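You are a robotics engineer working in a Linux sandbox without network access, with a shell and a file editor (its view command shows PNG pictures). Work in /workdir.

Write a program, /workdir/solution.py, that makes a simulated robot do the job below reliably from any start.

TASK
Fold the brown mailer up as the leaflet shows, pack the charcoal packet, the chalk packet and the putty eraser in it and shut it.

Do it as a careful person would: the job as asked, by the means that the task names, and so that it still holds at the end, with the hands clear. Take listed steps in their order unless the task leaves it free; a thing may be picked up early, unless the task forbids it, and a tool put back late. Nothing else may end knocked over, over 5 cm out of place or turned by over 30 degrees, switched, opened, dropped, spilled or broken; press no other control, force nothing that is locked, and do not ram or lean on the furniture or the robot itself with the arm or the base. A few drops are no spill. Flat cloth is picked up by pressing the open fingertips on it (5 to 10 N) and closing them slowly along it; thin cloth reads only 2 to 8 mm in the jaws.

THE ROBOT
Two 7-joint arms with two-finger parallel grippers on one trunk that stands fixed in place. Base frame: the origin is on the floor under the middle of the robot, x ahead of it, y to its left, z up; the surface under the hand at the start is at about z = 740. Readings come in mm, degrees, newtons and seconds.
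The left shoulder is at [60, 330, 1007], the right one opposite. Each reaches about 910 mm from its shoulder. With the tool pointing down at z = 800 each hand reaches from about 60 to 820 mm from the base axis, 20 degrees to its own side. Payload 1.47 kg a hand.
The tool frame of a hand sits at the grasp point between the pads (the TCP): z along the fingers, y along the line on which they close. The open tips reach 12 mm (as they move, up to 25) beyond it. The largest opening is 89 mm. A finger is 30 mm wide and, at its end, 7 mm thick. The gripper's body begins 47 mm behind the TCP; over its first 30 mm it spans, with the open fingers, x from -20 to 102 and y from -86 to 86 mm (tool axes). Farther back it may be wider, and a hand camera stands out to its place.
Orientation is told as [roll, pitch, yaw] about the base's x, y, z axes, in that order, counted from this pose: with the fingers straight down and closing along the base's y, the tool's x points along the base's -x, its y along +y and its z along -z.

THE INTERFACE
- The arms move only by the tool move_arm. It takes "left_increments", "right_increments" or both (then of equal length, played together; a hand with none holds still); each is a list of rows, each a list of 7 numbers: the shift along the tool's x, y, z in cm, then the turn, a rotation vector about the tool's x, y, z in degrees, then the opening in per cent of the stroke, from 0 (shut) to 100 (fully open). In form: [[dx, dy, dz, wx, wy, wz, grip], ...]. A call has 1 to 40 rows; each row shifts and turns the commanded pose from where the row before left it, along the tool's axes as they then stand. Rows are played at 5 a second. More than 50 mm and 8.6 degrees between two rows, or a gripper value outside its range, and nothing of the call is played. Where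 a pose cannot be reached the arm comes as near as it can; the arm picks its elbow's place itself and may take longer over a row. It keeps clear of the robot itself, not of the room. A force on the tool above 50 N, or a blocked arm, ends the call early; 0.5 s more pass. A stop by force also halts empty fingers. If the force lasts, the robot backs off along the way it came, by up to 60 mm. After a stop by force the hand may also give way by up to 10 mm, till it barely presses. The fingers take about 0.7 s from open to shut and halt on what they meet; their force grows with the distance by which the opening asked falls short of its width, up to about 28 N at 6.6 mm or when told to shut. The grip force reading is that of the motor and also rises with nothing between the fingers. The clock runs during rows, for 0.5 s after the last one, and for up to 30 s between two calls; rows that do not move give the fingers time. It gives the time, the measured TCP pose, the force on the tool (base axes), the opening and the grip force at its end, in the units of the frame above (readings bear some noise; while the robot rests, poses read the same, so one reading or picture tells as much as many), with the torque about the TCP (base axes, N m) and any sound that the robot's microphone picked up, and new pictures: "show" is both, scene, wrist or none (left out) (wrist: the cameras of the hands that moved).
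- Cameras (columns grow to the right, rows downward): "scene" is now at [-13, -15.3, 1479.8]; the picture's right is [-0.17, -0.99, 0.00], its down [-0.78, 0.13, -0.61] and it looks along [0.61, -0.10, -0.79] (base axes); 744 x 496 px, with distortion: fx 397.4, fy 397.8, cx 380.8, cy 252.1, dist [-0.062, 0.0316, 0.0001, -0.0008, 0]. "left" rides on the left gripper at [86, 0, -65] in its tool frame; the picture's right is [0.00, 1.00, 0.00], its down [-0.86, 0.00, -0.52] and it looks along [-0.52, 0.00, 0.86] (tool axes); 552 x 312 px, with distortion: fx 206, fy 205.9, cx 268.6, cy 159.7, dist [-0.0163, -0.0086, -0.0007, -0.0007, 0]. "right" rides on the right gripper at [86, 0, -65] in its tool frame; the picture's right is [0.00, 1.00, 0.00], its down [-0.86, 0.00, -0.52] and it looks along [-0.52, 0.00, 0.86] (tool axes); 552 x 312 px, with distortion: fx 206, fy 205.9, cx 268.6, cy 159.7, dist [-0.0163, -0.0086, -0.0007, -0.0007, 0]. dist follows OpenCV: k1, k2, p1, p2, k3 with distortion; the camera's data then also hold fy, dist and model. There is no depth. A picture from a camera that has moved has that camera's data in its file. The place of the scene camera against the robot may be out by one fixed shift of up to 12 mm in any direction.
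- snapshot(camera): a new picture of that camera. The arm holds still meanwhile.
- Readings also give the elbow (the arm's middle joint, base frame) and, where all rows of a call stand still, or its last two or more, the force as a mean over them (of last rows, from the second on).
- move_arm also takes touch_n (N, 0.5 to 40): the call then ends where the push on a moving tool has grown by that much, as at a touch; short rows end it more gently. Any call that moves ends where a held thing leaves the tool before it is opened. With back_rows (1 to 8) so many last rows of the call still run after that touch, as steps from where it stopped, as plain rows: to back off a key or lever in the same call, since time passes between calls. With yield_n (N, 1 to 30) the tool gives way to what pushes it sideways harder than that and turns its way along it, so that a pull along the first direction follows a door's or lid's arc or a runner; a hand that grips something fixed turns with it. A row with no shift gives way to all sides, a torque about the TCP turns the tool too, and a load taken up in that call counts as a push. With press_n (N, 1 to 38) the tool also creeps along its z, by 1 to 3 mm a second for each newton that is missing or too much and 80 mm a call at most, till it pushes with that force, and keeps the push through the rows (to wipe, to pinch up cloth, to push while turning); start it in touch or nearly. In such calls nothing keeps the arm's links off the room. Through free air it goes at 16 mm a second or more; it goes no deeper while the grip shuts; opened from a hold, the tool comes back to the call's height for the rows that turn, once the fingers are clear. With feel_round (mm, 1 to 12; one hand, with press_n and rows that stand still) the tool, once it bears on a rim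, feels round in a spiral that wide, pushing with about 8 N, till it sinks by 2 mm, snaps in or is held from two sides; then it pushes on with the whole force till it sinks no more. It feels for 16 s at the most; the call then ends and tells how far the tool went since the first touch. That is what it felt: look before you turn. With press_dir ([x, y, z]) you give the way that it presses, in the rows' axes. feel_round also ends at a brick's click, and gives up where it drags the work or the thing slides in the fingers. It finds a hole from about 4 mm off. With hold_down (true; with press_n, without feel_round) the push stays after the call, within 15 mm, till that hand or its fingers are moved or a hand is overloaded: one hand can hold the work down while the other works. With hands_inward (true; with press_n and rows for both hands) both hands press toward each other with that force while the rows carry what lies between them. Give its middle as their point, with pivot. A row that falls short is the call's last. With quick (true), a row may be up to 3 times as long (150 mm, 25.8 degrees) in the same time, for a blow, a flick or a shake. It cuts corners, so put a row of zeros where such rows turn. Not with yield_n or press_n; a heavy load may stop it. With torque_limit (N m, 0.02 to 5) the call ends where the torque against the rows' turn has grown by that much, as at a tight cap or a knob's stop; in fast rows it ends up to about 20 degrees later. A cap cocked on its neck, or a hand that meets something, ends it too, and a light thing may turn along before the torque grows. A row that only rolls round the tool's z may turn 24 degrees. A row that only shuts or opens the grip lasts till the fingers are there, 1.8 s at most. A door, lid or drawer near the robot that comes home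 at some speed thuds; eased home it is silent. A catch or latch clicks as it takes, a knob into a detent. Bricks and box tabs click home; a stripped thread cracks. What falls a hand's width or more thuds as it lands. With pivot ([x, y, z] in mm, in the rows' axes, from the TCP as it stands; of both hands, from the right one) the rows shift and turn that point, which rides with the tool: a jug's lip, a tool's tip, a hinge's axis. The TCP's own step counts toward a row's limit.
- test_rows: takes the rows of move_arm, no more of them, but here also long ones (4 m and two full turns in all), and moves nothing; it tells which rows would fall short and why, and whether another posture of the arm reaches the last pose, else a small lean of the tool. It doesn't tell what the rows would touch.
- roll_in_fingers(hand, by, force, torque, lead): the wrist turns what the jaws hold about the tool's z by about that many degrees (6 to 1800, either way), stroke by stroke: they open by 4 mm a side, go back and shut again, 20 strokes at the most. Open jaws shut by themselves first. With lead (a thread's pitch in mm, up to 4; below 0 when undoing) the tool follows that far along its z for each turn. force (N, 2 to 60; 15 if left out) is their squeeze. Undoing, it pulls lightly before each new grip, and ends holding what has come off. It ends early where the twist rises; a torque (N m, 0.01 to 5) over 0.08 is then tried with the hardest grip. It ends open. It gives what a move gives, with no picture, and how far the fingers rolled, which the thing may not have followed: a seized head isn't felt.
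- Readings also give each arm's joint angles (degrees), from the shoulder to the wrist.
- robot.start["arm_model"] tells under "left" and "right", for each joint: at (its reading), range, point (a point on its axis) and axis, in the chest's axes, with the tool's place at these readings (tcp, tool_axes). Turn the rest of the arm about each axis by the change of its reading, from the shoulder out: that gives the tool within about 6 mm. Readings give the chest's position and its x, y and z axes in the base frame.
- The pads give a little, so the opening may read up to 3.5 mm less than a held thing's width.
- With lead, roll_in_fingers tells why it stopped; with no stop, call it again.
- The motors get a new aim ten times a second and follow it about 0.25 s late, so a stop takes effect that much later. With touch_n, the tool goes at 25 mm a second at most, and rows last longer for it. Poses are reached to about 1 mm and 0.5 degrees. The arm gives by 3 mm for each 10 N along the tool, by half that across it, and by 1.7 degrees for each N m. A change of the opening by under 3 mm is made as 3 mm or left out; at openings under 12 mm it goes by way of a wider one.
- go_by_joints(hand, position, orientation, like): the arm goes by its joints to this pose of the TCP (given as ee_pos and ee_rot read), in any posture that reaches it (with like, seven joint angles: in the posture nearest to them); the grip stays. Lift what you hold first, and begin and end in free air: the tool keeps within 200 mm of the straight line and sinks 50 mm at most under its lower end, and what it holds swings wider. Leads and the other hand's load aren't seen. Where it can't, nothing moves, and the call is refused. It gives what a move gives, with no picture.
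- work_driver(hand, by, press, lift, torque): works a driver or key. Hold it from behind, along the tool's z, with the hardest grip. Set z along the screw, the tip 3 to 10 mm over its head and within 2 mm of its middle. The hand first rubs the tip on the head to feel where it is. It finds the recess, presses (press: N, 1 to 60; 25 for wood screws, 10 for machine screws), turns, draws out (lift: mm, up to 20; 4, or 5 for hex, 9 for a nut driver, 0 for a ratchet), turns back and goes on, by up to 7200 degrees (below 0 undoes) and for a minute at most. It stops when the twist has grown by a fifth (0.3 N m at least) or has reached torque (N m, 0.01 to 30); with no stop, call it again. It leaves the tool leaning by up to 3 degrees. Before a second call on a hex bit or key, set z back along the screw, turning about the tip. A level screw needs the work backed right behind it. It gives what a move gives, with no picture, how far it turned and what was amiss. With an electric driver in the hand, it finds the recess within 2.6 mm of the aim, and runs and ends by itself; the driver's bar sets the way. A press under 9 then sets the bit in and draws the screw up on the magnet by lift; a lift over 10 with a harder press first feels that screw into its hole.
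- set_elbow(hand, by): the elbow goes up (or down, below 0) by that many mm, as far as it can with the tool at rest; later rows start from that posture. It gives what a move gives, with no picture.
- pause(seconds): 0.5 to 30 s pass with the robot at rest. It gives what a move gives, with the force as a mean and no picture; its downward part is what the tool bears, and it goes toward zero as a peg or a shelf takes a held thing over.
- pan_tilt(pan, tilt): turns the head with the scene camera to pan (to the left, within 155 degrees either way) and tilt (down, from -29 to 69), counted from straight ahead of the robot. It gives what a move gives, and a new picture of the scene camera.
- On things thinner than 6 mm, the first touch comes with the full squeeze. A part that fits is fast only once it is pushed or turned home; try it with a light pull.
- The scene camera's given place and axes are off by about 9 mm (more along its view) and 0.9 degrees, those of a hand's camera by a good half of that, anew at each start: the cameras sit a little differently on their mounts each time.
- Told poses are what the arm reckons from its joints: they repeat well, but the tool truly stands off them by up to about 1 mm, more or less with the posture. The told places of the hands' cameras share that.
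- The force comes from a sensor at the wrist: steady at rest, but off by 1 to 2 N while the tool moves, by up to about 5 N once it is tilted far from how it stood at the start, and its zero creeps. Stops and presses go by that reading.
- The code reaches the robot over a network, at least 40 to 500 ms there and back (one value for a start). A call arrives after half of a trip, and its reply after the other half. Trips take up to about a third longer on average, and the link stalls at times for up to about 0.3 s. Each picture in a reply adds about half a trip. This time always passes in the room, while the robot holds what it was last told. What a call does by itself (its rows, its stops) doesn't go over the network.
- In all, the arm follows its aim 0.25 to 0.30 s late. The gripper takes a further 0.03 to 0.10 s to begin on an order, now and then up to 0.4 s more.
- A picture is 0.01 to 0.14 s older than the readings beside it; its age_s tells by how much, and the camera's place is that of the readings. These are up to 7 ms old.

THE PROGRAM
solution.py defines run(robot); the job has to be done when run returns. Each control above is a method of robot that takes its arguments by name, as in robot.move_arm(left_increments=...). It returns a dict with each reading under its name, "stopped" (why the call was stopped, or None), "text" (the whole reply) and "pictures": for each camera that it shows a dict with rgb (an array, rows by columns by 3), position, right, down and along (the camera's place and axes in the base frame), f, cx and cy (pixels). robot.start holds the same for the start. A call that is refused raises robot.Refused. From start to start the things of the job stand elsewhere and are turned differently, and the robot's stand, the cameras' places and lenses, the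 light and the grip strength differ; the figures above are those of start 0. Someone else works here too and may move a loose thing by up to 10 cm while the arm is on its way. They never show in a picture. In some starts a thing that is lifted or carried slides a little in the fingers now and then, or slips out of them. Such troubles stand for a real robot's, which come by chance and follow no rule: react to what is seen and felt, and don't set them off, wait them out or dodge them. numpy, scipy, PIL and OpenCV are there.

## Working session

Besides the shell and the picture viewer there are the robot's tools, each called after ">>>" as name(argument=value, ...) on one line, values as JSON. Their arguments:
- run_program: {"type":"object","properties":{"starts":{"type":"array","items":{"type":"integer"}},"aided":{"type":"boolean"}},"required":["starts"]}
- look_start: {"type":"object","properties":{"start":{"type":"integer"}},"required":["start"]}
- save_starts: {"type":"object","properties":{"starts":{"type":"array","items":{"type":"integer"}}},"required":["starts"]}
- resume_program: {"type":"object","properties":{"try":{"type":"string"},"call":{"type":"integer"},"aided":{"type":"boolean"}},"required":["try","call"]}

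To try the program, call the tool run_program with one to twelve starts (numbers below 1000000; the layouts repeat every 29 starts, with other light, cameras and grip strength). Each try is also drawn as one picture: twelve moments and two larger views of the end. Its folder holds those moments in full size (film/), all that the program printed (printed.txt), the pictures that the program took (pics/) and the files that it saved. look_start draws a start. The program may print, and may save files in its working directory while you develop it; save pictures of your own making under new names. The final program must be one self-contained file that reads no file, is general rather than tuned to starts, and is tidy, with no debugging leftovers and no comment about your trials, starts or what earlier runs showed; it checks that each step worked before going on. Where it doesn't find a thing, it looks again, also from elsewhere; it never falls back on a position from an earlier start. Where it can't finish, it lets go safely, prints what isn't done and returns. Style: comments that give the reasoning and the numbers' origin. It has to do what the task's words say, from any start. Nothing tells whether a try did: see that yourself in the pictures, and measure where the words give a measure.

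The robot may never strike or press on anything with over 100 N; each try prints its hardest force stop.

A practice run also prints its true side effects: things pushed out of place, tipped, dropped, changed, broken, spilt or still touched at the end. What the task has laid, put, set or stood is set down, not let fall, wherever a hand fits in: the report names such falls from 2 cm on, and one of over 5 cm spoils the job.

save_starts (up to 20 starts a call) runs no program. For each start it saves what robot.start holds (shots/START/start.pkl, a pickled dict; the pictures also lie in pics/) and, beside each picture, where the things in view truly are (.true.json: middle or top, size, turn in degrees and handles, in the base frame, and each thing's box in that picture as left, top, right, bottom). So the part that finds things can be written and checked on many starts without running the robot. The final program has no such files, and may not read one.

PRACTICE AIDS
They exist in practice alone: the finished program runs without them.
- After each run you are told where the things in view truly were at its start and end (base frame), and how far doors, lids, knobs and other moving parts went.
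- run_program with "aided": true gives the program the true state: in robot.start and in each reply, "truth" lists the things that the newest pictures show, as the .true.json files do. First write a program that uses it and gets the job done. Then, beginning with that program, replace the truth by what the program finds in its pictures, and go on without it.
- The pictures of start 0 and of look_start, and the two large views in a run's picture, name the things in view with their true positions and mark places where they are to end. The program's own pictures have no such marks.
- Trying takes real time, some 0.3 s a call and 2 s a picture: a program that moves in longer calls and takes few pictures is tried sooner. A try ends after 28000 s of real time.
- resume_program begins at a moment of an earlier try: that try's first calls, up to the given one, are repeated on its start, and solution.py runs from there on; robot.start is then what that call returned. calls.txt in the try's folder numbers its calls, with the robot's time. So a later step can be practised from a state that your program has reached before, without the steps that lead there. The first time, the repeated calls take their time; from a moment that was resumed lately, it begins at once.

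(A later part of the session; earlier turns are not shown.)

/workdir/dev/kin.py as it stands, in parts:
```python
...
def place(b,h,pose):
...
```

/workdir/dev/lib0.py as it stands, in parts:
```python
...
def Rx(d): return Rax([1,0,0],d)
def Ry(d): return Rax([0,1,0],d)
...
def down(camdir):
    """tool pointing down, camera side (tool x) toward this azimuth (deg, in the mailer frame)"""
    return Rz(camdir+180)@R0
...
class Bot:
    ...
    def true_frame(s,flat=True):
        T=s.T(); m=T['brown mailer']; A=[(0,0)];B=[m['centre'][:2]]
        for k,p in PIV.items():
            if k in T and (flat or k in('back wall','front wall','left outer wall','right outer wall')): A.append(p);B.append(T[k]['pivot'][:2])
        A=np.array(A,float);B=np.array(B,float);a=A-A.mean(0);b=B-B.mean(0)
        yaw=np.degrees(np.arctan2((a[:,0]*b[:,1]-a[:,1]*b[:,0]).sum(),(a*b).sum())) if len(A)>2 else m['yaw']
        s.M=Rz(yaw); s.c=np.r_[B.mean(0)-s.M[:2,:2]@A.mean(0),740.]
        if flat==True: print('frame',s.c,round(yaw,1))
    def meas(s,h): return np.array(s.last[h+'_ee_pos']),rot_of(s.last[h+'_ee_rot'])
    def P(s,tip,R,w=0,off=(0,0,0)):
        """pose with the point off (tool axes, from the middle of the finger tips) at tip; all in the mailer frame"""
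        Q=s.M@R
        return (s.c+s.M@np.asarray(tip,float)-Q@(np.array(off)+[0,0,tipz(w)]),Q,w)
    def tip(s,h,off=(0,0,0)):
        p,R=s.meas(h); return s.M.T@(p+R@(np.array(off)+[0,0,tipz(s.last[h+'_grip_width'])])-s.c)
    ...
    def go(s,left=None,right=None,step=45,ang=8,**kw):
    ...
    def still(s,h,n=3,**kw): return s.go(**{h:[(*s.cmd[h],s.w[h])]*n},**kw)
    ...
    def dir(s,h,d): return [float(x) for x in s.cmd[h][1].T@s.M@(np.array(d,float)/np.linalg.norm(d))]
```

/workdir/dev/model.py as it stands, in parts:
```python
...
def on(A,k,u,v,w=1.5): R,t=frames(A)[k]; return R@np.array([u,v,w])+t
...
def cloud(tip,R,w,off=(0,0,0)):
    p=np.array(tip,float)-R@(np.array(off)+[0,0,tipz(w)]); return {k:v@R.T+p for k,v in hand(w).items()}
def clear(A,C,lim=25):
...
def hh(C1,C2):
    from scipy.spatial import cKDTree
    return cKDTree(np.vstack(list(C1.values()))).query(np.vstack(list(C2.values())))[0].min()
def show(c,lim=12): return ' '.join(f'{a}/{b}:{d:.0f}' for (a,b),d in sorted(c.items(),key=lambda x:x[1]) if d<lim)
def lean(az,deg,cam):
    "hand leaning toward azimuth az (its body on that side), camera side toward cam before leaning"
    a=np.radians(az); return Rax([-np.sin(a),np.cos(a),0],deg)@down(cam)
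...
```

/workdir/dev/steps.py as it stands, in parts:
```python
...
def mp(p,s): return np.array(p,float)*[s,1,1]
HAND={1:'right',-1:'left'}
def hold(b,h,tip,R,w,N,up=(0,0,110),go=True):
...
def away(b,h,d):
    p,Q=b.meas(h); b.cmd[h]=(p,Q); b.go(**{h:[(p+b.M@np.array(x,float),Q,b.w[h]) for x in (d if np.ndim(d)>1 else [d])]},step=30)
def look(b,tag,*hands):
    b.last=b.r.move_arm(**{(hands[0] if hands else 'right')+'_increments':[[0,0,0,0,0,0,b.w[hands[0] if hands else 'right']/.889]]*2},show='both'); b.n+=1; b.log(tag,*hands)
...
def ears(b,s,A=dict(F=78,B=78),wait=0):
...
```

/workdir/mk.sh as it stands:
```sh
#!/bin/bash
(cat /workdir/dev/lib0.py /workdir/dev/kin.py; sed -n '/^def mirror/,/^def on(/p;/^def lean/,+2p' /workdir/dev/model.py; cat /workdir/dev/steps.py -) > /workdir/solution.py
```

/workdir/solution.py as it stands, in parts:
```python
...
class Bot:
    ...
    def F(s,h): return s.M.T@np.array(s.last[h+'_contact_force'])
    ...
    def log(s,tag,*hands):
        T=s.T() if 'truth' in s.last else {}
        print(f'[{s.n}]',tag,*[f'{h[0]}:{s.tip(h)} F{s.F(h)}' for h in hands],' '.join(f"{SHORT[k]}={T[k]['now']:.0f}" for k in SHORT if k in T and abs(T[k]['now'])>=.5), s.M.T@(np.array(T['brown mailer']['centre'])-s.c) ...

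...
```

>>> resume_program(try="025_start27", call=55, aided=true)

```text
start 27: the program ran to its end; ended at 224 s after 14 calls; force stops 0; side effects: mailer right inner is still touched; picture: runs/026_start27/film.png
truly, at the start (base frame, mm): brown mailer middle [489.0, 147.0, 741.0], turned -90.0 degrees; charcoal packet middle [591.0, -275.0, 757.0], turned -101.0 degrees; brown mailer inside top [493.0, 147.0, 743.0], turned -90.0 degrees; chalk packet middle [507.0, -254.0, 757.0], turned -104.0 degrees; putty eraser middle [428.0, -234.0, 757.0], turned -107.0 degrees; brown mailer back wall middle [577.0, 147.0, 741.0], turned to -0.0 degrees (shut 90.0, open 0.0); brown mailer left back ear middle [575.0, 260.0, 741.0], turned to 0.0 degrees (shut 90.0, open 0.0); brown mailer left outer wall middle [489.0, 277.0, 741.0], turned to -0.0 degrees (shut 90.0, open 0.0); brown mailer lid middle [663.0, 147.0, 741.0], turned to -0.0 degrees (shut 90.0, open 0.0); brown mailer left lid wing middle [662.0, 256.0, 741.0], turned to 0.0 degrees (shut 90.0, open 0.0); brown mailer left wall top middle [489.0, 317.0, 741.0], turned to 0.0 degrees (shut 90.0, open 0.0); brown mailer front wall middle [401.0, 147.0, 741.0], turned to -0.0 degrees (shut 90.0, open 0.0); brown mailer right back ear middle [575.0, 35.0, 741.0], turned to 0.0 degrees (shut 90.0, open 0.0); brown mailer left front ear middle [402.0, 260.0, 741.0], turned to -0.0 degrees (shut 90.0, open 0.0); brown mailer right outer wall middle [488.0, 17.0, 741.0], turned to -0.0 degrees (shut 90.0, open 0.0); brown mailer left inner wall middle [489.0, 356.0, 741.0], turned to 0.0 degrees (shut 90.0, open 0.0)
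truly, at the end (base frame, mm): brown mailer middle [474.0, 150.0, 742.0], turned -88.0 degrees; charcoal packet middle [591.0, -275.0, 757.0], turned -101.0 degrees; brown mailer inside top [478.0, 150.0, 743.0], turned -88.0 degrees; chalk packet middle [507.0, -254.0, 757.0], turned -104.0 degrees; putty eraser middle [428.0, -234.0, 757.0], turned -107.0 degrees; brown mailer right inner wall middle [482.0, -59.0, 741.0], turned to 0.3 degrees (shut 90.0, open 0.0); brown mailer right wall top middle [480.0, -20.0, 741.0], turned to -0.3 degrees (shut 90.0, open 0.0); brown mailer right outer wall middle [479.0, 20.0, 742.0], turned to -0.0 degrees (shut 90.0, open 0.0); brown mailer left front ear middle [407.0, 260.0, 775.0], turned to -0.3 degrees (shut 90.0, open 0.0); brown mailer left wall top middle [468.0, 319.0, 742.0], turned to 0.3 degrees (shut 90.0, open 0.0); brown mailer left outer wall middle [469.0, 280.0, 742.0], turned to 0.0 degrees (shut 90.0, open 0.0); brown mailer left inner wall middle [467.0, 358.0, 742.0], turned to 0.3 degrees (shut 90.0, open 0.0); brown mailer right front ear middle [415.0, 35.0, 775.0], turned to -0.1 degrees (shut 90.0, open 0.0); brown mailer right back ear middle [538.0, 39.0, 776.0], turned to -1.2 degrees (shut 90.0, open 0.0); brown mailer left back ear middle [530.0, 264.0, 776.0], turned to -1.2 degrees (shut 90.0, open 0.0); brown mailer right lid wing middle [555.0, 44.0, 861.0], turned to 0.1 degrees (shut 90.0, open 0.0)
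truly, parts that move: brown mailer back wall turns from 90 (shut) to 0 (open) degrees: -0 at the start, -0 to 77.6 on the way, 77.2 at the end; brown mailer left back ear turns from 90 (shut) to 0 (open) degrees: 0 at the start, -1.2 to 0.1 on the way, -1.2 at the end; brown mailer left outer wall turns from 90 (shut) to 0 (open) degrees: -0 at the start, -0 to 5.4 on the way, 0 at the end; brown mailer lid turns from 90 (shut) to 0 (open) degrees: -0 at the start, -0 to 8.3 on the way, 1.3 at the end; brown mailer left lid wing turns from 90 (shut) to 0 (open) degrees: 0 at the start, 0 to 0.1 on the way, 0.1 at the end; brown mailer left wall top turns from 90 (shut) to 0 (open) degrees: 0 at the start, 0 to 0.3 on the way, 0.3 at the end; brown mailer front wall turns from 90 (shut) to 0 (open) degrees: -0 at the start, -0 to 132.3 on the way, 75.8 at the end; brown mailer right back ear turns from 90 (shut) to 0 (open) degrees: 0 at the start, -1.2 to 0.1 on the way, -1.2 at the end
[1] start l:[628.6 329.2 906.9] F[-0.4 -0.2  0.3] B=78 F=78 Tuck=0 LBe=-1 RBe=-1 [472. 149. 742.]
[436.8 139.6 740. ] [0.2 1.  0. ]
[5] ear F l:[-66.3 -24.4  41.1] F[-0.4 -0.4  0.4] B=78 F=89 LBe=-1 RBe=-1 LFe=1 [-2.8 36.4  2. ]
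[7] rest l:[-160.   -16.4   53. ] F[0.1 0.1 0. ] LBe=-1 RBe=-1 LFe=2 [-3.4 38.5  2. ]
[10] ear B l:[-69.2  26.8  36.4] F[-7.6  0.2  4. ] B=77 F=76 LBe=-1 RBe=-1 LFe=2 [-3.4 38.5  2. ]
[12] rest l:[-160.    17.1   46.9] F[0.  0.1 0.4] LBe=-1 RBe=-1 [-3.4 38.5  2. ]
```

```bash
cd /workdir && ./mk.sh <<'E'
def run(robot):
    b=Bot(robot); b.w=dict(left=0,right=88.9); look(b,'start','left'); b.true_frame(False); print(b.c,b.M[0]*100)
    ears(b,-1,wait=10)
E
```

```text
(no output)
```

>>> resume_program(try="025_start27", call=55, aided=true)

```text
start 27: the program ran to its end; ended at 224 s after 14 calls; force stops 0; side effects: mailer right inner is still touched; picture: runs/027_start27/film.png
truly, at the start (base frame, mm): brown mailer middle [489.0, 147.0, 741.0], turned -90.0 degrees; charcoal packet middle [591.0, -275.0, 757.0], turned -101.0 degrees; brown mailer inside top [493.0, 147.0, 743.0], turned -90.0 degrees; chalk packet middle [507.0, -254.0, 757.0], turned -104.0 degrees; putty eraser middle [428.0, -234.0, 757.0], turned -107.0 degrees; brown mailer back wall middle [577.0, 147.0, 741.0], turned to -0.0 degrees (shut 90.0, open 0.0); brown mailer left back ear middle [575.0, 260.0, 741.0], turned to 0.0 degrees (shut 90.0, open 0.0); brown mailer left outer wall middle [489.0, 277.0, 741.0], turned to -0.0 degrees (shut 90.0, open 0.0); brown mailer lid middle [663.0, 147.0, 741.0], turned to -0.0 degrees (shut 90.0, open 0.0); brown mailer left lid wing middle [662.0, 256.0, 741.0], turned to 0.0 degrees (shut 90.0, open 0.0); brown mailer left wall top middle [489.0, 317.0, 741.0], turned to 0.0 degrees (shut 90.0, open 0.0); brown mailer front wall middle [401.0, 147.0, 741.0], turned to -0.0 degrees (shut 90.0, open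 0.0); brown mailer right back ear middle [575.0, 35.0, 741.0], turned to 0.0 degrees (shut 90.0, open 0.0); brown mailer left front ear middle [402.0, 260.0, 741.0], turned to -0.0 degrees (shut 90.0, open 0.0); brown mailer right outer wall middle [488.0, 17.0, 741.0], turned to -0.0 degrees (shut 90.0, open 0.0); brown mailer left inner wall middle [489.0, 356.0, 741.0], turned to 0.0 degrees (shut 90.0, open 0.0)
truly, at the end (base frame, mm): brown mailer middle [499.0, 154.0, 742.0], turned -95.0 degrees; charcoal packet middle [591.0, -275.0, 757.0], turned -101.0 degrees; brown mailer inside top [503.0, 153.0, 743.0], turned -95.0 degrees; chalk packet middle [507.0, -254.0, 757.0], turned -104.0 degrees; putty eraser middle [428.0, -234.0, 757.0], turned -107.0 degrees; brown mailer right inner wall middle [481.0, -54.0, 741.0], turned to 0.3 degrees (shut 90.0, open 0.0); brown mailer right wall top middle [484.0, -16.0, 741.0], turned to -0.3 degrees (shut 90.0, open 0.0); brown mailer left front ear middle [451.0, 271.0, 776.0], turned to 1.2 degrees (shut 90.0, open 0.0); brown mailer right outer wall middle [488.0, 24.0, 742.0], turned to -0.0 degrees (shut 90.0, open 0.0); brown mailer left wall top middle [514.0, 323.0, 742.0], turned to 0.3 degrees (shut 90.0, open 0.0); brown mailer left inner wall middle [517.0, 361.0, 742.0], turned to 0.3 degrees (shut 90.0, open 0.0); brown mailer left outer wall middle [510.0, 283.0, 742.0], turned to 0.0 degrees (shut 90.0, open 0.0); brown mailer right front ear middle [431.0, 46.0, 776.0], turned to -0.1 degrees (shut 90.0, open 0.0); brown mailer right back ear middle [550.0, 36.0, 775.0], turned to -1.2 degrees (shut 90.0, open 0.0); brown mailer left back ear middle [569.0, 261.0, 775.0], turned to -1.2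 degrees (shut 90.0, open 0.0); brown mailer left lid wing middle [589.0, 255.0, 860.0], turned to 0.1 degrees (shut 90.0, open 0.0)
truly, parts that move: brown mailer back wall turns from 90 (shut) to 0 (open) degrees: -0 at the start, -0 to 77.6 on the way, 75.6 at the end; brown mailer left back ear turns from 90 (shut) to 0 (open) degrees: 0 at the start, -1.2 to 0 on the way, -1.2 at the end; brown mailer left outer wall turns from 90 (shut) to 0 (open) degrees: -0 at the start, -0 to -0 on the way, 0 at the end; brown mailer lid turns from 90 (shut) to 0 (open) degrees: -0 at the start, -0 to -0 on the way, -0 at the end; brown mailer left lid wing turns from 90 (shut) to 0 (open) degrees: 0 at the start, 0 to 0.1 on the way, 0.1 at the end; brown mailer left wall top turns from 90 (shut) to 0 (open) degrees: 0 at the start, 0 to 0.3 on the way, 0.3 at the end; brown mailer front wall turns from 90 (shut) to 0 (open) degrees: -0 at the start, -0 to 104.5 on the way, 82 at the end; brown mailer right back ear turns from 90 (shut) to 0 (open) degrees: 0 at the start, -1.2 to 0 on the way, -1.2 at the end
[1] start l:[628.6 329.2 906.9] F[-0.4 -0.2  0.3] B=78 F=78 Tuck=0 LBe=-1 RBe=-1 [472. 149. 742.]
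[471.6 149.3 740. ] [ 4.7 99.9  0. ]
[5] ear F l:[-65.7 -25.5  41.2] F[ 0.2 -1.   0.6] B=76 F=104 LBe=-1 RBe=-1 LFe=2 [-2.6 23.5  2. ]
[7] rest l:[-160.   -16.3   52.9] F[-0.7  0.   0.7] LBe=-1 RBe=-1 LFe=2 [-3.4 28.5  2. ]
[10] ear B l:[-70.   25.7  35.4] F[-7.4  0.2  3.7] B=76 F=82 LBe=-1 RBe=-1 LFe=4 [-3.4 27.5  2. ]
[12] rest l:[-159.1   16.1   46.5] F[-0.3  0.2  0.4] LBe=-1 RBe=-1 LFe=1 [-3.4 27.5  2. ]
```

```bash
cd /workdir && cat > dev/t.py <<'E'
exec(open('/workdir/dev/model.py').read())
MU=np.diag([-1.,1,1]); FY=np.diag([1.,-1,1])
def mir(R,s): return R if s>0 else MU@R@FY
A=dict(F=78,B=78)
def wp(k,u,r,n): return on(A,k,u,(51.5+r)*(1 if k=='B' else -1),1.5+n)
H=cloud((-30,0,10),mir(lean(0,35,180),-1),0); print(show(clear(A,H),20))
for k,r,R in (('F',33,Ry(15)@down(-30)),('B',27,Rx(20)@Ry(45)@down(-60))):
    print(k,hh(H,cloud(wp(k,66,r,34),R,0)))
E
python3 dev/t.py; ./mk.sh <<'E'
def run(robot):
    b=Bot(robot); b.w=dict(left=0,right=88.9); look(b,'start','left'); b.true_frame(False)
    away(b,'right',[(0,0,30),(20,0,120)])
    hold(b,'right',(30,0,3),lean(0,35,180),0,30,up=(60,0,130)); look(b,'held','right'); b.true_frame(False)
    ears(b,-1,wait=10)
E
```

```text
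pad+/base:0 pad-/base:0 pad+/table:3 pad-/table:3 rib-/base:11 rib+/base:11 link/B:11 link/F:11 body/F:13 body/B:13 body/LFe:13 body/LBe:13 rib-/table:14 rib+/table:14 link/Lid:17 body/Lid:17 body/LW:19 link/LBe:20 link/LFe:20
F 42.95897066049269
B 82.11806484344437
```

>>> resume_program(try="025_start27", call=55, aided=true)

```text
start 27: the program ran to its end; ended at 241 s after 22 calls; force stops 0; side effects: mailer is still touched; picture: runs/028_start27/film.png
truly, at the start (base frame, mm): brown mailer middle [489.0, 147.0, 741.0], turned -90.0 degrees; charcoal packet middle [591.0, -275.0, 757.0], turned -101.0 degrees; brown mailer inside top [493.0, 147.0, 743.0], turned -90.0 degrees; chalk packet middle [507.0, -254.0, 757.0], turned -104.0 degrees; putty eraser middle [428.0, -234.0, 757.0], turned -107.0 degrees; brown mailer back wall middle [577.0, 147.0, 741.0], turned to -0.0 degrees (shut 90.0, open 0.0); brown mailer left back ear middle [575.0, 260.0, 741.0], turned to 0.0 degrees (shut 90.0, open 0.0); brown mailer left outer wall middle [489.0, 277.0, 741.0], turned to -0.0 degrees (shut 90.0, open 0.0); brown mailer lid middle [663.0, 147.0, 741.0], turned to -0.0 degrees (shut 90.0, open 0.0); brown mailer left lid wing middle [662.0, 256.0, 741.0], turned to 0.0 degrees (shut 90.0, open 0.0); brown mailer left wall top middle [489.0, 317.0, 741.0], turned to 0.0 degrees (shut 90.0, open 0.0); brown mailer front wall middle [401.0, 147.0, 741.0], turned to -0.0 degrees (shut 90.0, open 0.0); brown mailer right back ear middle [575.0, 35.0, 741.0], turned to 0.0 degrees (shut 90.0, open 0.0); brown mailer left front ear middle [402.0, 260.0, 741.0], turned to -0.0 degrees (shut 90.0, open 0.0); brown mailer right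 outer wall middle [488.0, 17.0, 741.0], turned to -0.0 degrees (shut 90.0, open 0.0); brown mailer left inner wall middle [489.0, 356.0, 741.0], turned to 0.0 degrees (shut 90.0, open 0.0)
truly, at the end (base frame, mm): brown mailer middle [473.0, 151.0, 741.0], turned -87.0 degrees; charcoal packet middle [591.0, -275.0, 757.0], turned -101.0 degrees; brown mailer inside top [477.0, 151.0, 743.0], turned -87.0 degrees; chalk packet middle [507.0, -254.0, 757.0], turned -104.0 degrees; putty eraser middle [428.0, -234.0, 757.0], turned -107.0 degrees; brown mailer left wall top middle [465.0, 320.0, 742.0], turned to 0.3 degrees (shut 90.0, open 0.0); brown mailer left inner wall middle [463.0, 359.0, 742.0], turned to 0.3 degrees (shut 90.0, open 0.0); brown mailer front wall middle [410.0, 148.0, 776.0], turned to 71.3 degrees (shut 90.0, open 0.0); brown mailer left outer wall middle [467.0, 280.0, 742.0], turned to 0.0 degrees (shut 90.0, open 0.0); brown mailer back wall middle [537.0, 154.0, 776.0], turned to 69.4 degrees (shut 90.0, open 0.0); brown mailer right outer wall middle [479.0, 21.0, 742.0], turned to 0.0 degrees (shut 90.0, open 0.0); brown mailer left back ear middle [511.0, 246.0, 782.0], turned to 80.4 degrees (shut 90.0, open 0.0); brown mailer right front ear middle [415.0, 35.0, 775.0], turned to -0.1 degrees (shut 90.0, open 0.0); brown mailer right back ear middle [542.0, 41.0, 774.0], turned to -1.2 degrees (shut 90.0, open 0.0); brown mailer left front ear middle [427.0, 242.0, 782.0], turned to 80.5 degrees (shut 90.0, open 0.0); brown mailer left lid wing middle [561.0, 264.0, 856.0], turned to 0.1 degrees (shut 90.0, open 0.0)
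truly, parts that move: brown mailer back wall turns from 90 (shut) to 0 (open) degrees: -0 at the start, -0 to 77.6 on the way, 69.4 at the end; brown mailer left back ear turns from 90 (shut) to 0 (open) degrees: 0 at the start, -1.2 to 137.2 on the way, 80.4 at the end; brown mailer left outer wall turns from 90 (shut) to 0 (open) degrees: -0 at the start, -0 to -0 on the way, 0 at the end; brown mailer lid turns from 90 (shut) to 0 (open) degrees: -0 at the start, -0 to 1.3 on the way, 1.1 at the end; brown mailer left lid wing turns from 90 (shut) to 0 (open) degrees: 0 at the start, 0 to 0.1 on the way, 0.1 at the end; brown mailer left wall top turns from 90 (shut) to 0 (open) degrees: 0 at the start, 0 to 0.3 on the way, 0.3 at the end; brown mailer front wall turns from 90 (shut) to 0 (open) degrees: -0 at the start, -0 to 78.3 on the way, 71.3 at the end; brown mailer right back ear turns from 90 (shut) to 0 (open) degrees: 0 at the start, -1.2 to 0 on the way, -1.2 at the end
[1] start l:[628.6 329.2 906.9] F[-0.4 -0.2  0.3] B=78 F=78 Tuck=0 LBe=-1 RBe=-1 [472. 149. 742.]
hold right [29.   0.9 11.5] [ 1.1 -0.6 29.9]
[9] held r:[29.   0.9 11.5] F[ 1.2 -0.6 30. ] B=77 F=78 Lid=1 RBe=-1 [-1.7  1.4  1. ]
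[13] ear F l:[-65.9 -23.6  41.4] F[-0.8  0.7  0.8] B=77 F=74 Lid=1 LBe=-1 RBe=-1 LFe=137 [-0.5  0.4  1. ]
[15] rest l:[-159.7  -16.1   53.1] F[0.  0.2 0.2] B=77 F=71 LBe=-1 RBe=-1 LFe=80 [-0.5  0.4  1. ]
[18] ear B l:[-65.7  24.2  35.6] F[-0.5 -0.4  1.1] B=71 F=71 LBe=136 RBe=-1 LFe=80 [-0.5  0.4  1. ]
[20] rest l:[-159.4   17.    46.3] F[-0.  -0.1  0.3] B=69 F=71 LBe=80 RBe=-1 LFe=80 [-0.5  0.4  1. ]
```

```bash
cd /workdir
tail -2 runs/028_start27/calls.txt; cat runs/017*/printed.txt | tail -22; cat >> dev/steps.py <<'E'
def side_lift(b,s):
    h=HAND[s]; R=mir(Ry(4)@down(-90),s); off=(0,-s*44.4,0); P=lambda u,w,v=0:b.P([s*u,v,w],R,88.9,off)
    place(b,h,P(262,120))
    b.go(**{h:[P(258,40),P(256,4)]},step=30); b.go(**{h:P(256,-4)},touch_n=2,step=1.5); z=b.tip(h,off)[2]; print(z)
    b.go(**{h:[P(256,z-.5),P(242,z-.5)]+[P(170+72*np.cos(np.radians(a)),z+72*np.sin(np.radians(a))) for a in range(5,61,5)]},step=5); look(b,'lifted',h)
    away(b,h,(s*50,0,0)); look(b,'rest',h)
def side_raise(b,s):
    h=HAND[s]; P=lambda t,a:b.P(mp(t,s),mir(Ry(a)@down(-90),s),0,(0,s*6,0))
    pt=lambda o,i:on(dict(RO=o,RT=i*.4,RI=i*.6),'RI',218,0,0)
    b.go(**{h:[P([275,0,70],30),P([265,0,8],30),P([232,0,8],30)]},step=15); look(b,'under',h)
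    b.go(**{h:[P(pt(o,25),30) for o in range(10,91,10)]},step=12); look(b,'raised',h)
    b.go(**{h:[P(pt(90,i),np.interp(i,[25,85],[30,10])) for i in range(35,86,10)]},step=12); look(b,'level',h)
E
./mk.sh <<'E'
def run(robot):
    b=Bot(robot); b.w=dict(left=0,right=0); look(b,'start','left'); b.true_frame(False)
    away(b,'left',(-40,0,60))
    side_lift(b,-1); side_raise(b,-1)
E
```

```text
76 239.2 s move_arm
77 240.3 s move_arm
[12] free r:[  31.1 -105.7   26.2] F[ 0.5 -0.6  0.7] B=1 F=41 [0.  0.2 2. ]
[14] 110 r:[ 29.6 -49.4  48.4] F[-0.4 -3.4  0.9] B=5 F=106 [0.1 1.2 6. ]
[16] free r:[ 30.7 -99.5  32.5] F[ 0.2 -0.5  0.6] F=56 [0.  0.2 2. ]
[18] 130 r:[ 29.8 -31.7  38.9] F[ 0.4 -3.   1.8] B=1 F=129 [0.1 1.2 2. ]
[19] held r:[ 29.9 -31.4  38.7] F[-0.8 -2.5  1.7] B=1 F=130 [0.1 1.2 2. ]
[21] free r:[ 30.  -93.3  37.9] F[ 0.4 -0.2  0.7] F=77 [0.1 1.2 2. ]
OFF right 6.7 0.3
OFF right 4.4 0.2
[23] 150 r:[ 29.9 -21.5  28.6] F[ 3.4 -6.3  9.3] F=144 LFe=-14 RFe=-14 [0.1 2.2 1. ]
[25] free r:[ 30.4 -85.9  42. ] F[ 0.2 -0.2  0.6] F=82 LFe=-2 RFe=-2 [0.1 2.2 2. ]
OFF right 15.3 1.1
OFF right 3.2 0.2
[27] 165 r:[ 25.8 -14.6  23.9] F[ 3.6 -7.6 22.1] F=148 LBe=1 RBe=1 LFe=-25 RFe=-25 [-3.5  7.4  1. ]
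OFF right 14.4 1.3
[29] free r:[ 34.1 -76.4  32.2] F[ 0.4 -0.4  0.7] F=87 LBe=1 RBe=1 LFe=-14 RFe=-14 [-3.5  7.4  2. ]
OFF right 21.7 2.1
OFF right 3.6 0.2
[31] 178 r:[ 25.  -11.4  17.8] F[ 6.8 -8.3 31.7] F=154 LBe=1 RBe=1 LFe=-42 RFe=-42 [-7.3 11.7  1. ]
   > stops so far: 1, the hardest at 57 N
   > stopped in row 4 (right hand): the force on the tool passed its limit at 57 N (the readings are from after the stop); the commanded pose is now the measured one
   > stops so far: 1, the hardest at 57 N
[33] free r:[24.8 -8.8 15.6] F[ 2.4 -2.6  6.6] F=158 LBe=1 RBe=1 LFe=-63 RFe=-63 [-8.2 12.7  1. ]
```

>>> resume_program(try="028_start27", call=77, aided=true)

```text
start 27: the program ran to its end; ended at 279 s after 16 calls; force stops 0; side effects: mailer is still touched; picture: runs/029_start27/film.png
truly, at the start (base frame, mm): brown mailer middle [489.0, 147.0, 741.0], turned -90.0 degrees; charcoal packet middle [591.0, -275.0, 757.0], turned -101.0 degrees; brown mailer inside top [493.0, 147.0, 743.0], turned -90.0 degrees; chalk packet middle [507.0, -254.0, 757.0], turned -104.0 degrees; putty eraser middle [428.0, -234.0, 757.0], turned -107.0 degrees; brown mailer back wall middle [577.0, 147.0, 741.0], turned to -0.0 degrees (shut 90.0, open 0.0); brown mailer left back ear middle [575.0, 260.0, 741.0], turned to 0.0 degrees (shut 90.0, open 0.0); brown mailer left outer wall middle [489.0, 277.0, 741.0], turned to -0.0 degrees (shut 90.0, open 0.0); brown mailer lid middle [663.0, 147.0, 741.0], turned to -0.0 degrees (shut 90.0, open 0.0); brown mailer left lid wing middle [662.0, 256.0, 741.0], turned to 0.0 degrees (shut 90.0, open 0.0); brown mailer left wall top middle [489.0, 317.0, 741.0], turned to 0.0 degrees (shut 90.0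, open 0.0); brown mailer front wall middle [401.0, 147.0, 741.0], turned to -0.0 degrees (shut 90.0, open 0.0); brown mailer right back ear middle [575.0, 35.0, 741.0], turned to 0.0 degrees (shut 90.0, open 0.0); brown mailer left front ear middle [402.0, 260.0, 741.0], turned to -0.0 degrees (shut 90.0, open 0.0); brown mailer right outer wall middle [488.0, 17.0, 741.0], turned to -0.0 degrees (shut 90.0, open 0.0); brown mailer left inner wall middle [489.0, 356.0, 741.0], turned to 0.0 degrees (shut 90.0, open 0.0)
truly, at the end (base frame, mm): brown mailer middle [474.0, 142.0, 741.0], turned -87.0 degrees; charcoal packet middle [591.0, -275.0, 757.0], turned -101.0 degrees; brown mailer inside top [478.0, 142.0, 743.0], turned -87.0 degrees; chalk packet middle [507.0, -254.0, 757.0], turned -104.0 degrees; putty eraser middle [428.0, -234.0, 757.0], turned -107.0 degrees; brown mailer front wall middle [411.0, 138.0, 776.0], turned to 71.3 degrees (shut 90.0, open 0.0); brown mailer back wall middle [538.0, 145.0, 776.0], turned to 69.4 degrees (shut 90.0, open 0.0); brown mailer left front ear middle [428.0, 233.0, 782.0], turned to 80.4 degrees (shut 90.0, open 0.0); brown mailer left back ear middle [512.0, 237.0, 782.0], turned to 80.3 degrees (shut 90.0, open 0.0); brown mailer right front ear middle [417.0, 26.0, 775.0], turned to -0.1 degrees (shut 90.0, open 0.0); brown mailer right outer wall middle [480.0, 12.0, 742.0], turned to 0.1 degrees (shut 90.0, open 0.0); brown mailer left lid wing middle [562.0, 255.0, 856.0], turned to 0.1 degrees (shut 90.0, open 0.0); brown mailer lid middle [568.0, 146.0, 857.0], turned to 0.8 degrees (shut 90.0, open 0.0); brown mailer left outer wall middle [467.0, 271.0, 742.0], turned to 0.1 degrees (shut 90.0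, open 0.0); brown mailer right wall top middle [482.0, -28.0, 742.0], turned to -0.2 degrees (shut 90.0, open 0.0); brown mailer right lid wing middle [573.0, 38.0, 856.0], turned to 0.1 degrees (shut 90.0, open 0.0)
truly, parts that move: brown mailer back wall turns from 90 (shut) to 0 (open) degrees: -0 at the start, -0 to 77.6 on the way, 69.4 at the end; brown mailer left back ear turns from 90 (shut) to 0 (open) degrees: 0 at the start, -1.2 to 137.2 on the way, 80.3 at the end; brown mailer left outer wall turns from 90 (shut) to 0 (open) degrees: -0 at the start, -0 to 0.1 on the way, 0.1 at the end; brown mailer lid turns from 90 (shut) to 0 (open) degrees: -0 at the start, -0 to 1.3 on the way, 0.8 at the end; brown mailer left lid wing turns from 90 (shut) to 0 (open) degrees: 0 at the start, 0 to 0.1 on the way, 0.1 at the end; brown mailer left wall top turns from 90 (shut) to 0 (open) degrees: 0 at the start, -0.2 to 0.3 on the way, -0.2 at the end; brown mailer front wall turns from 90 (shut) to 0 (open) degrees: -0 at the start, -0 to 78.3 on the way, 71.3 at the end; brown mailer right back ear turns from 90 (shut) to 0 (open) degrees: 0 at the start, -1.2 to 0 on the way, -1.2 at the end
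[1] start l:[482.3 310.5 786.6] F[-0.1  0.1  0.2] B=69 F=71 LBe=80 RBe=-1 LFe=80 [473. 151. 741.]
   > stopped in row 5 (left hand): the force on the tool changed 
0.639284801424651
[8] lifted l:[-161.3    0.2   65.8] F[-0.2  0.3  0. ] B=69 F=71 LBe=80 RBe=-1 LFe=80 [9.7 0.9 1. ]
[10] rest l:[-212.     0.3   65.8] F[-0.1  0.2  0.1] B=69 F=71 Lid=1 LBe=80 RBe=-1 LFe=80 [9.7 0.9 1. ]
[12] under l:[-238.5    0.2    5.2] F[-0.2 -0.2  0.2] B=69 F=71 Lid=1 LBe=80 RBe=-1 LFe=80 [8.7 1.  1. ]
[14] raised l:[-79.8   0.1 119.8] F[-0.2 -0.1  0.2] B=69 F=71 Lid=1 LBe=80 RBe=-1 LFe=80 [8.7 1.  1. ]
[16] level l:[-51.    0.5  84.5] F[0.  0.4 0.3] B=69 F=71 Lid=1 LBe=80 RBe=-1 LFe=80 [8.7 1.  1. ]
```

```bash
cd /workdir && tail -18 runs/029_start27/calls.txt && cat runs/022*/printed.txt | head -30; ls runs/022*; ls runs/029_start27/pics | tail -20
```

```text
76 239.2 s move_arm
77 240.3 s move_arm
78 241.7 s move_arm
79 243.2 s move_arm
80 244.9 s move_arm
81 251.2 s go_by_joints
82 252.9 s move_arm
83 254.5 s move_arm
84 260.9 s move_arm
85 262.1 s move_arm
86 263.4 s move_arm
87 264.6 s move_arm
88 268.3 s move_arm
89 269.5 s move_arm
90 274.4 s move_arm
91 275.6 s move_arm
92 277.7 s move_arm
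93 278.9 s move_arm
frame [428.  145.3 740. ] -86.6
place right [-38.  54.  79. 131. -29.  13. -44.] [-38.  54.  78. 131. -28.  12. -45.] [-0.5  0.4  0.2]
[4] hold r:[-0.2  0.5 13.7] F[ 3.2 -2.5 12. ]  [-0.7  0.   1. ]
place left [-18.  60.  62.  66. -48.  84. 130.] [-16.  58.  58.  66. -44.  82. 129.] [ 0.3 -0.1 -0. ]
   > stopped in row 4 (left hand): the force on the tool changed 
tuck 0.7151504833443596
OFF left 4.4 0.5
   [ -1.5 288.8   3.1] [-0.3  6.2  0. ] [0.2, 0.6, 0.0] [-0.6 -1.5]
OFF left 4.3 0.6
   [ -1.6 285.7  10.5] [-0.9  6.6  0. ] [0.9, 1.8, 0.7] [ 0.2 -4.6]
OFF left 4.7 0.6
   [ -1.4 282.3  20.2] [0.1 7.3 0.1] [1.8, 3.3, 1.8] [ 0.  -7.5]
OFF left 5.4 0.8
   [ -1.9 279.9  28.1] [0.1 7.8 0.5] [2.3, 4.8, 3.0] [-0.  -8.5]
OFF left 4.8 0.8
   [ -2.6 276.1  35.4] [-0.6  8.2  1. ] [2.7, 6.2, 4.3] [ -0.1 -10.5]
OFF left 6.2 1.0
   [ -2.5 274.   44.9] [-0.2  9.6  1.4] [2.8, 8.4, 6.7] [ -0.1 -10.5]
OFF left 6.4 1.0
   [ -2.8 271.   52.6] [-1.3  8.7  1.5] [3.5, 9.8, 7.5] [ -1.2 -11.5]
   [ -1.6 262.   57.7] [-0.4  0.  -0.3] [-0.0, 0.3, 0.3] [ -1.2 -11.5]
   [ -1.  300.8  75.9] [-0.5 -0.1  0.3] [-0.0, 0.3, 0.3] [ -1.2 -11.5]
place left [  76.  -43.  -77.  139.  -44.   60. -148.] [  76.  -42.  -77.  140.  -44.   60. -148.] [ 0.3  0.1 -0.1]
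   > stopped in row 4 (left hand): the force on the tool changed 
side 0.48795065203910326
   [-241.9   28.6    0.6] [-5.1  0.8  0.3] [0.0, 0.0, 0.1] [1.2 0.7]
   [-239.3   29.1    6.4] [-6.2  0.   0.7] [0.0, 2.2, 2.3] [3.2 0.5]
OFF left 3.6 0.4
   [-237.1   29.    12.8] [-7.2  1.6  0.9] [-0.0, 4.7, 4.9] [5.2 0.4]
OFF left 3.7 0.6
calls.txt
film
film.png
pics
printed.txt
solution.py
113_left.json
113_left.png
113_scene.json
113_scene.png
115_left.json
115_left.png
115_scene.json
115_scene.png
117_left.json
117_left.png
117_scene.json
117_scene.png
119_left.json
119_left.png
119_scene.json
119_scene.png
121_left.json
121_left.png
121_scene.json
121_scene.png
```

View /workdir/runs/029_start27/film.png

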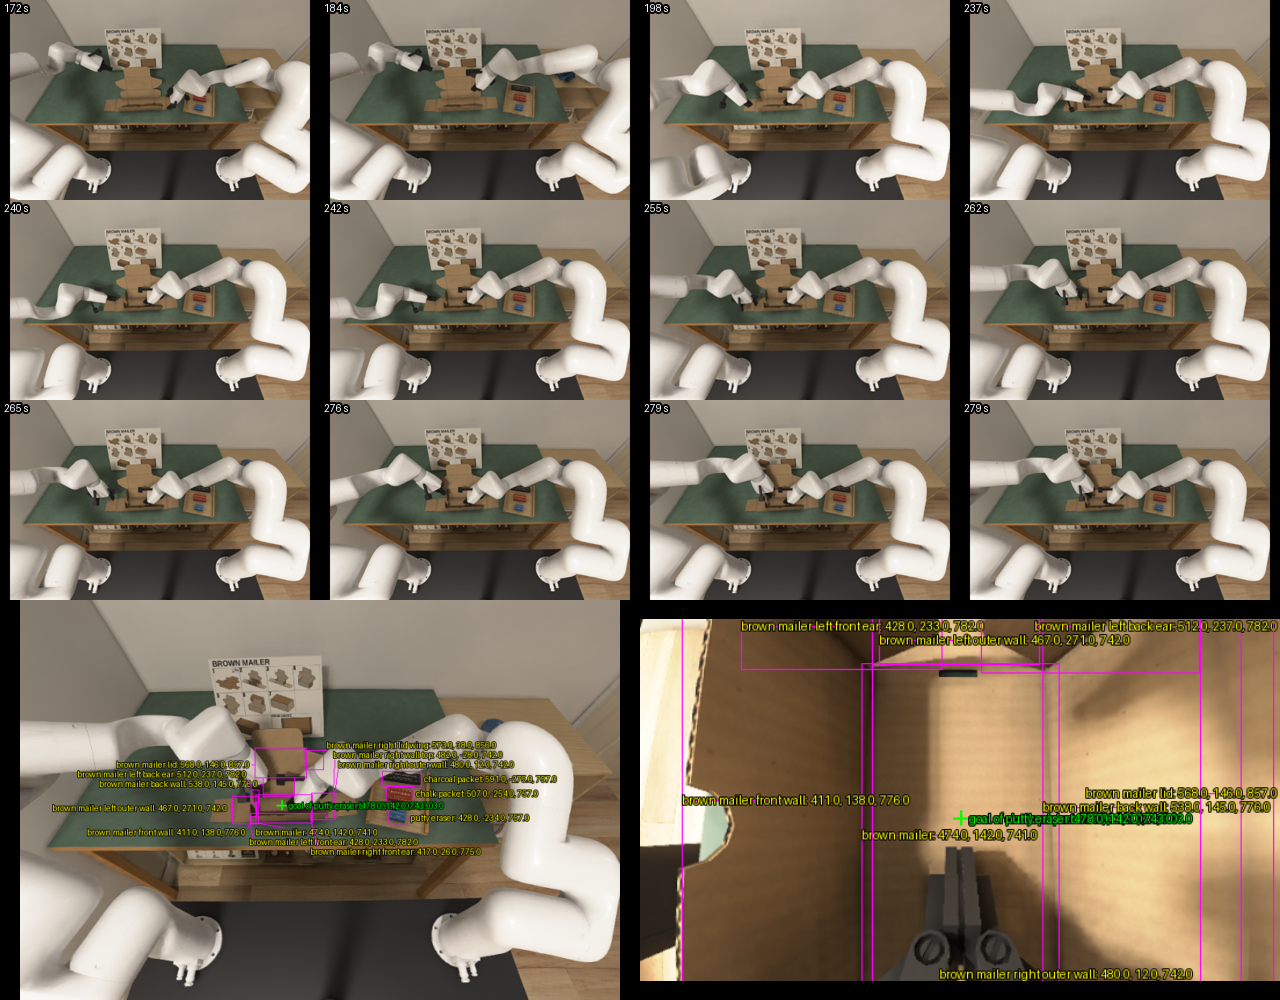

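```bash
cd /workdir && sed -n '/^def run/,$p' runs/022*/solution.py; tail -14 runs/022*/printed.txt; ./mk.sh <<'E'
def run(robot):
    b=Bot(robot); b.w=dict(left=88.9,right=0); look(b,'start','left','right'); b.true_frame(False)
    s=-1; h='left'; R=mir(Ry(4)@down(-90),s); off=(0,-s*44.4,0); P=lambda u,w,v=0:b.P([s*u,v,w],R,88.9,off); z=.6
    for u,w in [(256,z-.5),(250,z-.5),(246,z-.5),(242,z-.5),(241.5,z+3),(241,z+6),(240,z+10),(238,z+15),(236,z+20)]:
        b.go(left=P(u,w),step=4,show='wrist'); print(b.tip(h,off),b.F('right'),end=' '); b.log('',h)
E
```

```text
def run(robot):
    b=Bot(robot); b.true_frame(); b.w={'left':0,'right':0}
    def trial(h,tag,R,w,off,edge,inw,fw,pre,keys,n=9,dz=6):
        edge=np.array(edge,float); inw=np.array(inw,float); Z=np.array([0,0,1.])
        P=lambda t,R=R:b.P(t,R,w,off)
        place(b,h,P(edge-8*inw+120*Z))
        b.go(**{h:[P(edge-8*inw+50*Z),P(edge-8*inw+5*Z)]},show='both'); b.true_frame(2)
        b.go(**{h:P(edge-7*inw+3*Z)})
        b.go(**{h:P(edge-7*inw-4*Z)},touch_n=1.5,step=1.5); z=b.tip(h,off)[2]
        print(tag,z)
        def lg():
            T=b.T(); a=[T.get(k,{}).get('now',0) for k in keys]; print('  ',b.tip(h,off),b.F(h),a,(b.M.T@(np.array(T['brown mailer']['centre'])-b.c))[:2] if 'brown mailer' in T else '')
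            return sum(a)
        b.go(**{h:P(edge+pre*inw+z*Z)},step=4,show='both'); lg(); m=0
        for k in range(1,n):
            b.go(**{h:P(edge+(pre+k*dz*fw)*inw+(z+dz*k)*Z)},step=4,show='both'); a=lg()
            if a<m: break
            m=a
        b.go(**{h:P(edge-10*inw+(dz*k+20)*Z)},show='both'); lg()
    RL=Ry(50)@down(180)
    place(b,'right',b.P([40,0,150],RL,0))
    b.go(right=b.P([0,0,7+15*.77],RL,0)); b.hold('right',12); b.still('right',8,press_n=12,hold_down=True,press_dir=b.dir('right',[0,0,-1])); b.log('hold','right')
    s=np.sign(down(180)[1,1])
    trial('left','tuck',Rx(-4)@down(180),88.9,(0,44.4*s,0),(0,291,0),(0,-1,0),.4,6,['back wall','lid','tuck flap'],12,8)
    b.go(left=b.P([-200,200,250],down(180),88.9))
    s=np.sign(down(-90)[0,1])
    trial('left','side',Ry(-4)@down(-90),88.9,(0,-44.4*s,0),(-244.7,28,0),(1,0,0),.5,5,['left outer wall','left wall top','left inner wall'],10,6)
   [-237.1   29.    12.8] [-7.2  1.6  0.9] [-0.0, 4.7, 4.9] [5.2 0.4]
OFF left 3.7 0.6
   [-234.    29.5   19. ] [-7.7  0.2  1.4] [-0.0, 6.9, 7.4] [7.3 1.3]
OFF left 4.8 0.6
   [-232.2   29.4   25. ] [-8.7  1.2  2.1] [-0.0, 9.3, 10.1] [7.3 1.3]
OFF left 5.0 0.7
   [-229.4   29.6   31.7] [-9.4  0.8  3.3] [-0.0, 11.8, 13.0] [7.3 1.3]
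OFF left 4.5 0.8
   [-225.7   29.5   38.3] [-9.1  0.5  3.7] [-0.0, 13.8, 16.9] [7.3 1.3]
OFF left 3.9 0.6
   [-222.1   29.5   44. ] [-6.4  1.2  3.1] [-0.0, 14.1, 22.2] [7.3 1.3]
   [-217.5   29.2   49.6] [-4.4  0.9  2.1] [-0.0, 14.3, 27.9] [7.3 1.3]
   [-213.9   28.7   55.1] [-2.6  1.4  0.9] [1.0, 14.2, 30.8] [7.3 1.3]
   [-253.9   27.9   74.4] [-0.8  0.5  0.1] [0.1, -1.5, 9.7] [6.3 1.3]
```

>>> resume_program(try="029_start27", call=82, aided=true)

```text
start 27: the program ran to its end; ended at 265 s after 10 calls; force stops 0; side effects: mailer is still touched; mailer left inner is still touched; picture: runs/030_start27/film.png
truly, at the start (base frame, mm): brown mailer middle [489.0, 147.0, 741.0], turned -90.0 degrees; charcoal packet middle [591.0, -275.0, 757.0], turned -101.0 degrees; brown mailer inside top [493.0, 147.0, 743.0], turned -90.0 degrees; chalk packet middle [507.0, -254.0, 757.0], turned -104.0 degrees; putty eraser middle [428.0, -234.0, 757.0], turned -107.0 degrees; brown mailer back wall middle [577.0, 147.0, 741.0], turned to -0.0 degrees (shut 90.0, open 0.0); brown mailer left back ear middle [575.0, 260.0, 741.0], turned to 0.0 degrees (shut 90.0, open 0.0); brown mailer left outer wall middle [489.0, 277.0, 741.0], turned to -0.0 degrees (shut 90.0, open 0.0); brown mailer lid middle [663.0, 147.0, 741.0], turned to -0.0 degrees (shut 90.0, open 0.0); brown mailer left lid wing middle [662.0, 256.0, 741.0], turned to 0.0 degrees (shut 90.0, open 0.0); brown mailer left wall top middle [489.0, 317.0, 741.0], turned to 0.0 degrees (shut 90.0, open 0.0); brown mailer front wall middle [401.0, 147.0, 741.0], turned to -0.0 degrees (shut 90.0, open 0.0); brown mailer right back ear middle [575.0, 35.0, 741.0], turned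 to 0.0 degrees (shut 90.0, open 0.0); brown mailer left front ear middle [402.0, 260.0, 741.0], turned to -0.0 degrees (shut 90.0, open 0.0); brown mailer right outer wall middle [488.0, 17.0, 741.0], turned to -0.0 degrees (shut 90.0, open 0.0); brown mailer left inner wall middle [489.0, 356.0, 741.0], turned to 0.0 degrees (shut 90.0, open 0.0)
truly, at the end (base frame, mm): brown mailer middle [473.0, 151.0, 741.0], turned -87.0 degrees; charcoal packet middle [591.0, -275.0, 757.0], turned -101.0 degrees; brown mailer inside top [477.0, 151.0, 743.0], turned -87.0 degrees; chalk packet middle [507.0, -254.0, 757.0], turned -104.0 degrees; putty eraser middle [428.0, -234.0, 757.0], turned -107.0 degrees; brown mailer left inner wall middle [463.0, 357.0, 753.0], turned to 9.1 degrees (shut 90.0, open 0.0); brown mailer left wall top middle [465.0, 320.0, 742.0], turned to 8.1 degrees (shut 90.0, open 0.0); brown mailer front wall middle [410.0, 148.0, 776.0], turned to 71.3 degrees (shut 90.0, open 0.0); brown mailer left outer wall middle [467.0, 280.0, 741.0], turned to -0.0 degrees (shut 90.0, open 0.0); brown mailer back wall middle [537.0, 153.0, 776.0], turned to 69.4 degrees (shut 90.0, open 0.0); brown mailer right outer wall middle [479.0, 21.0, 742.0], turned to 0.0 degrees (shut 90.0, open 0.0); brown mailer right front ear middle [415.0, 35.0, 775.0], turned to -0.1 degrees (shut 90.0, open 0.0); brown mailer right back ear middle [542.0, 41.0, 774.0], turned to -1.2 degrees (shut 90.0, open 0.0); brown mailer left front ear middle [427.0, 242.0, 782.0], turned to 80.5 degrees (shut 90.0, open 0.0); brown mailer left back ear middle [511.0, 246.0, 782.0], turned to 80.4 degrees (shut 90.0, open 0.0); brown mailer right wall top middle [480.0, -19.0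, 742.0], turned to -0.2 degrees (shut 90.0, open 0.0)
truly, parts that move: brown mailer back wall turns from 90 (shut) to 0 (open) degrees: -0 at the start, -0 to 69.4 on the way, 69.4 at the end; brown mailer left back ear turns from 90 (shut) to 0 (open) degrees: 0 at the start, 0 to 80.4 on the way, 80.4 at the end; brown mailer left outer wall turns from 90 (shut) to 0 (open) degrees: -0 at the start, -0 to 0.7 on the way, -0 at the end; brown mailer lid turns from 90 (shut) to 0 (open) degrees: -0 at the start, -0 to 1.1 on the way, 1.1 at the end; brown mailer left lid wing turns from 90 (shut) to 0 (open) degrees: 0 at the start, 0 to 0.1 on the way, 0.1 at the end; brown mailer left wall top turns from 90 (shut) to 0 (open) degrees: 0 at the start, 0 to 8.1 on the way, 8.1 at the end; brown mailer front wall turns from 90 (shut) to 0 (open) degrees: -0 at the start, -0 to 71.3 on the way, 71.3 at the end; brown mailer right back ear turns from 90 (shut) to 0 (open) degrees: 0 at the start, -1.2 to 0 on the way, -1.2 at the end
[1] start l:[462.8 362.  747.1] F[0.1 0.  0.2] r:[473.9 120.5 751.6] F[-0.3 -0.8 29.7] B=69 F=71 LBe=80 RBe=-1 LFe=80 [473. 151. 741.]
[-256.1    0.1    0.5] [ 0.7 -0.2 29.7] [2]  l:[-211.8    0.     3.6] F[0.6 0.6 1.5] B=69 F=71 LBe=80 RBe=-1 LFe=80 [-0.4  0.4  1. ]
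[-250.9   -0.4    0.6] [ 1.  -0.4 29.8] [3]  l:[-206.6   -0.4    3.7] F[-0.2  0.4  0.1] B=69 F=71 LBe=80 RBe=-1 LFe=80 [-0.4  0.4  1. ]
[-246.8   -0.1    0.6] [ 1.1 -0.7 29.9] [4]  l:[-202.5   -0.1    3.7] F[-0.7  0.5  0.3] B=69 F=71 LBe=80 RBe=-1 LFe=80 [-0.4  0.4  1. ]
[-246.5   -0.2    0.6] [ 1.  -0.4 29.8] [5]  l:[-202.2    0.1    3.4] F[-6.9  1.   0.2] B=69 F=71 LBe=80 RBe=-1 LFe=80 [-0.4  0.4  1. ]
[-246.5   -0.1    3.6] [ 1.2 -0.6 30. ] [6]  l:[-202.2    0.2    6.3] F[-6.9  1.   0.3] B=69 F=71 LO=1 LBe=80 RBe=-1 LFe=80 LT=1 LI=1 [-0.4  0.4  1. ]
[-246.2    0.1    7.4] [ 1.1 -0.5 29.9] [7]  l:[-201.9    0.4   10. ] F[-7.9  0.7  0.3] B=69 F=71 LO=1 LBe=80 RBe=-1 LFe=80 LT=2 LI=2 [-0.4  0.4  1. ]
[-245.6   -0.2   10.9] [ 1.2 -0.6 29.9] [8]  l:[-201.3    0.1   13.5] F[-8.2  0.7  0.7] B=69 F=71 LBe=80 RBe=-1 LFe=80 LT=4 LI=4 [-0.4  0.4  1. ]
[-244.6    0.1   16.4] [ 1.2 -0.5 29.9] [9]  l:[-200.3    0.5   19. ] F[-9.6 -0.   1.5] B=69 F=71 LBe=80 RBe=-1 LFe=80 LT=6 LI=7 [-0.4  0.4  1. ]
[-243.1   -0.2   22.5] [ 1.2 -0.6 29.9] [10]  l:[-198.8    0.2   25. ] F[-10.9  -0.4   2.3] B=69 F=71 LBe=80 RBe=-1 LFe=80 LT=8 LI=9 [-0.4  0.4  1. ]
```

```bash
cd /workdir && ./mk.sh <<'E'
def run(robot):
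    b=Bot(robot); b.w=dict(left=88.9,right=0); look(b,'start','left','right'); b.true_frame(False)
    s=-1; h='left'; R=mir(Ry(4)@down(-90),s); off=(0,-s*44.4,0); P=lambda u,w,v=0:b.P([s*u,v,w],R,88.9,off)
    b.go(**{h:P(256,-4)},touch_n=2,step=1.5); z=b.tip(h,off)[2]; print(z,b.last['text'][-700:]); print(b.F('right'))
    look(b,'touched','left','right')
    b.cmd['right']=b.meas('right'); b.still('right',6,press_n=30,hold_down=True,press_dir=b.dir('right',[0,0,-1])); look(b,'held','left','right')
    b.go(**{h:[P(256,z-.5),P(242,z-.5)]+[P(170+72*np.cos(np.radians(a)),z+72*np.sin(np.radians(a))) for a in range(5,61,5)]},step=5); look(b,'lifted',h,'right')
    away(b,h,(s*50,0,0)); look(b,'rest',h)
    side_raise(b,-1)
E
```

```text
(no output)
```

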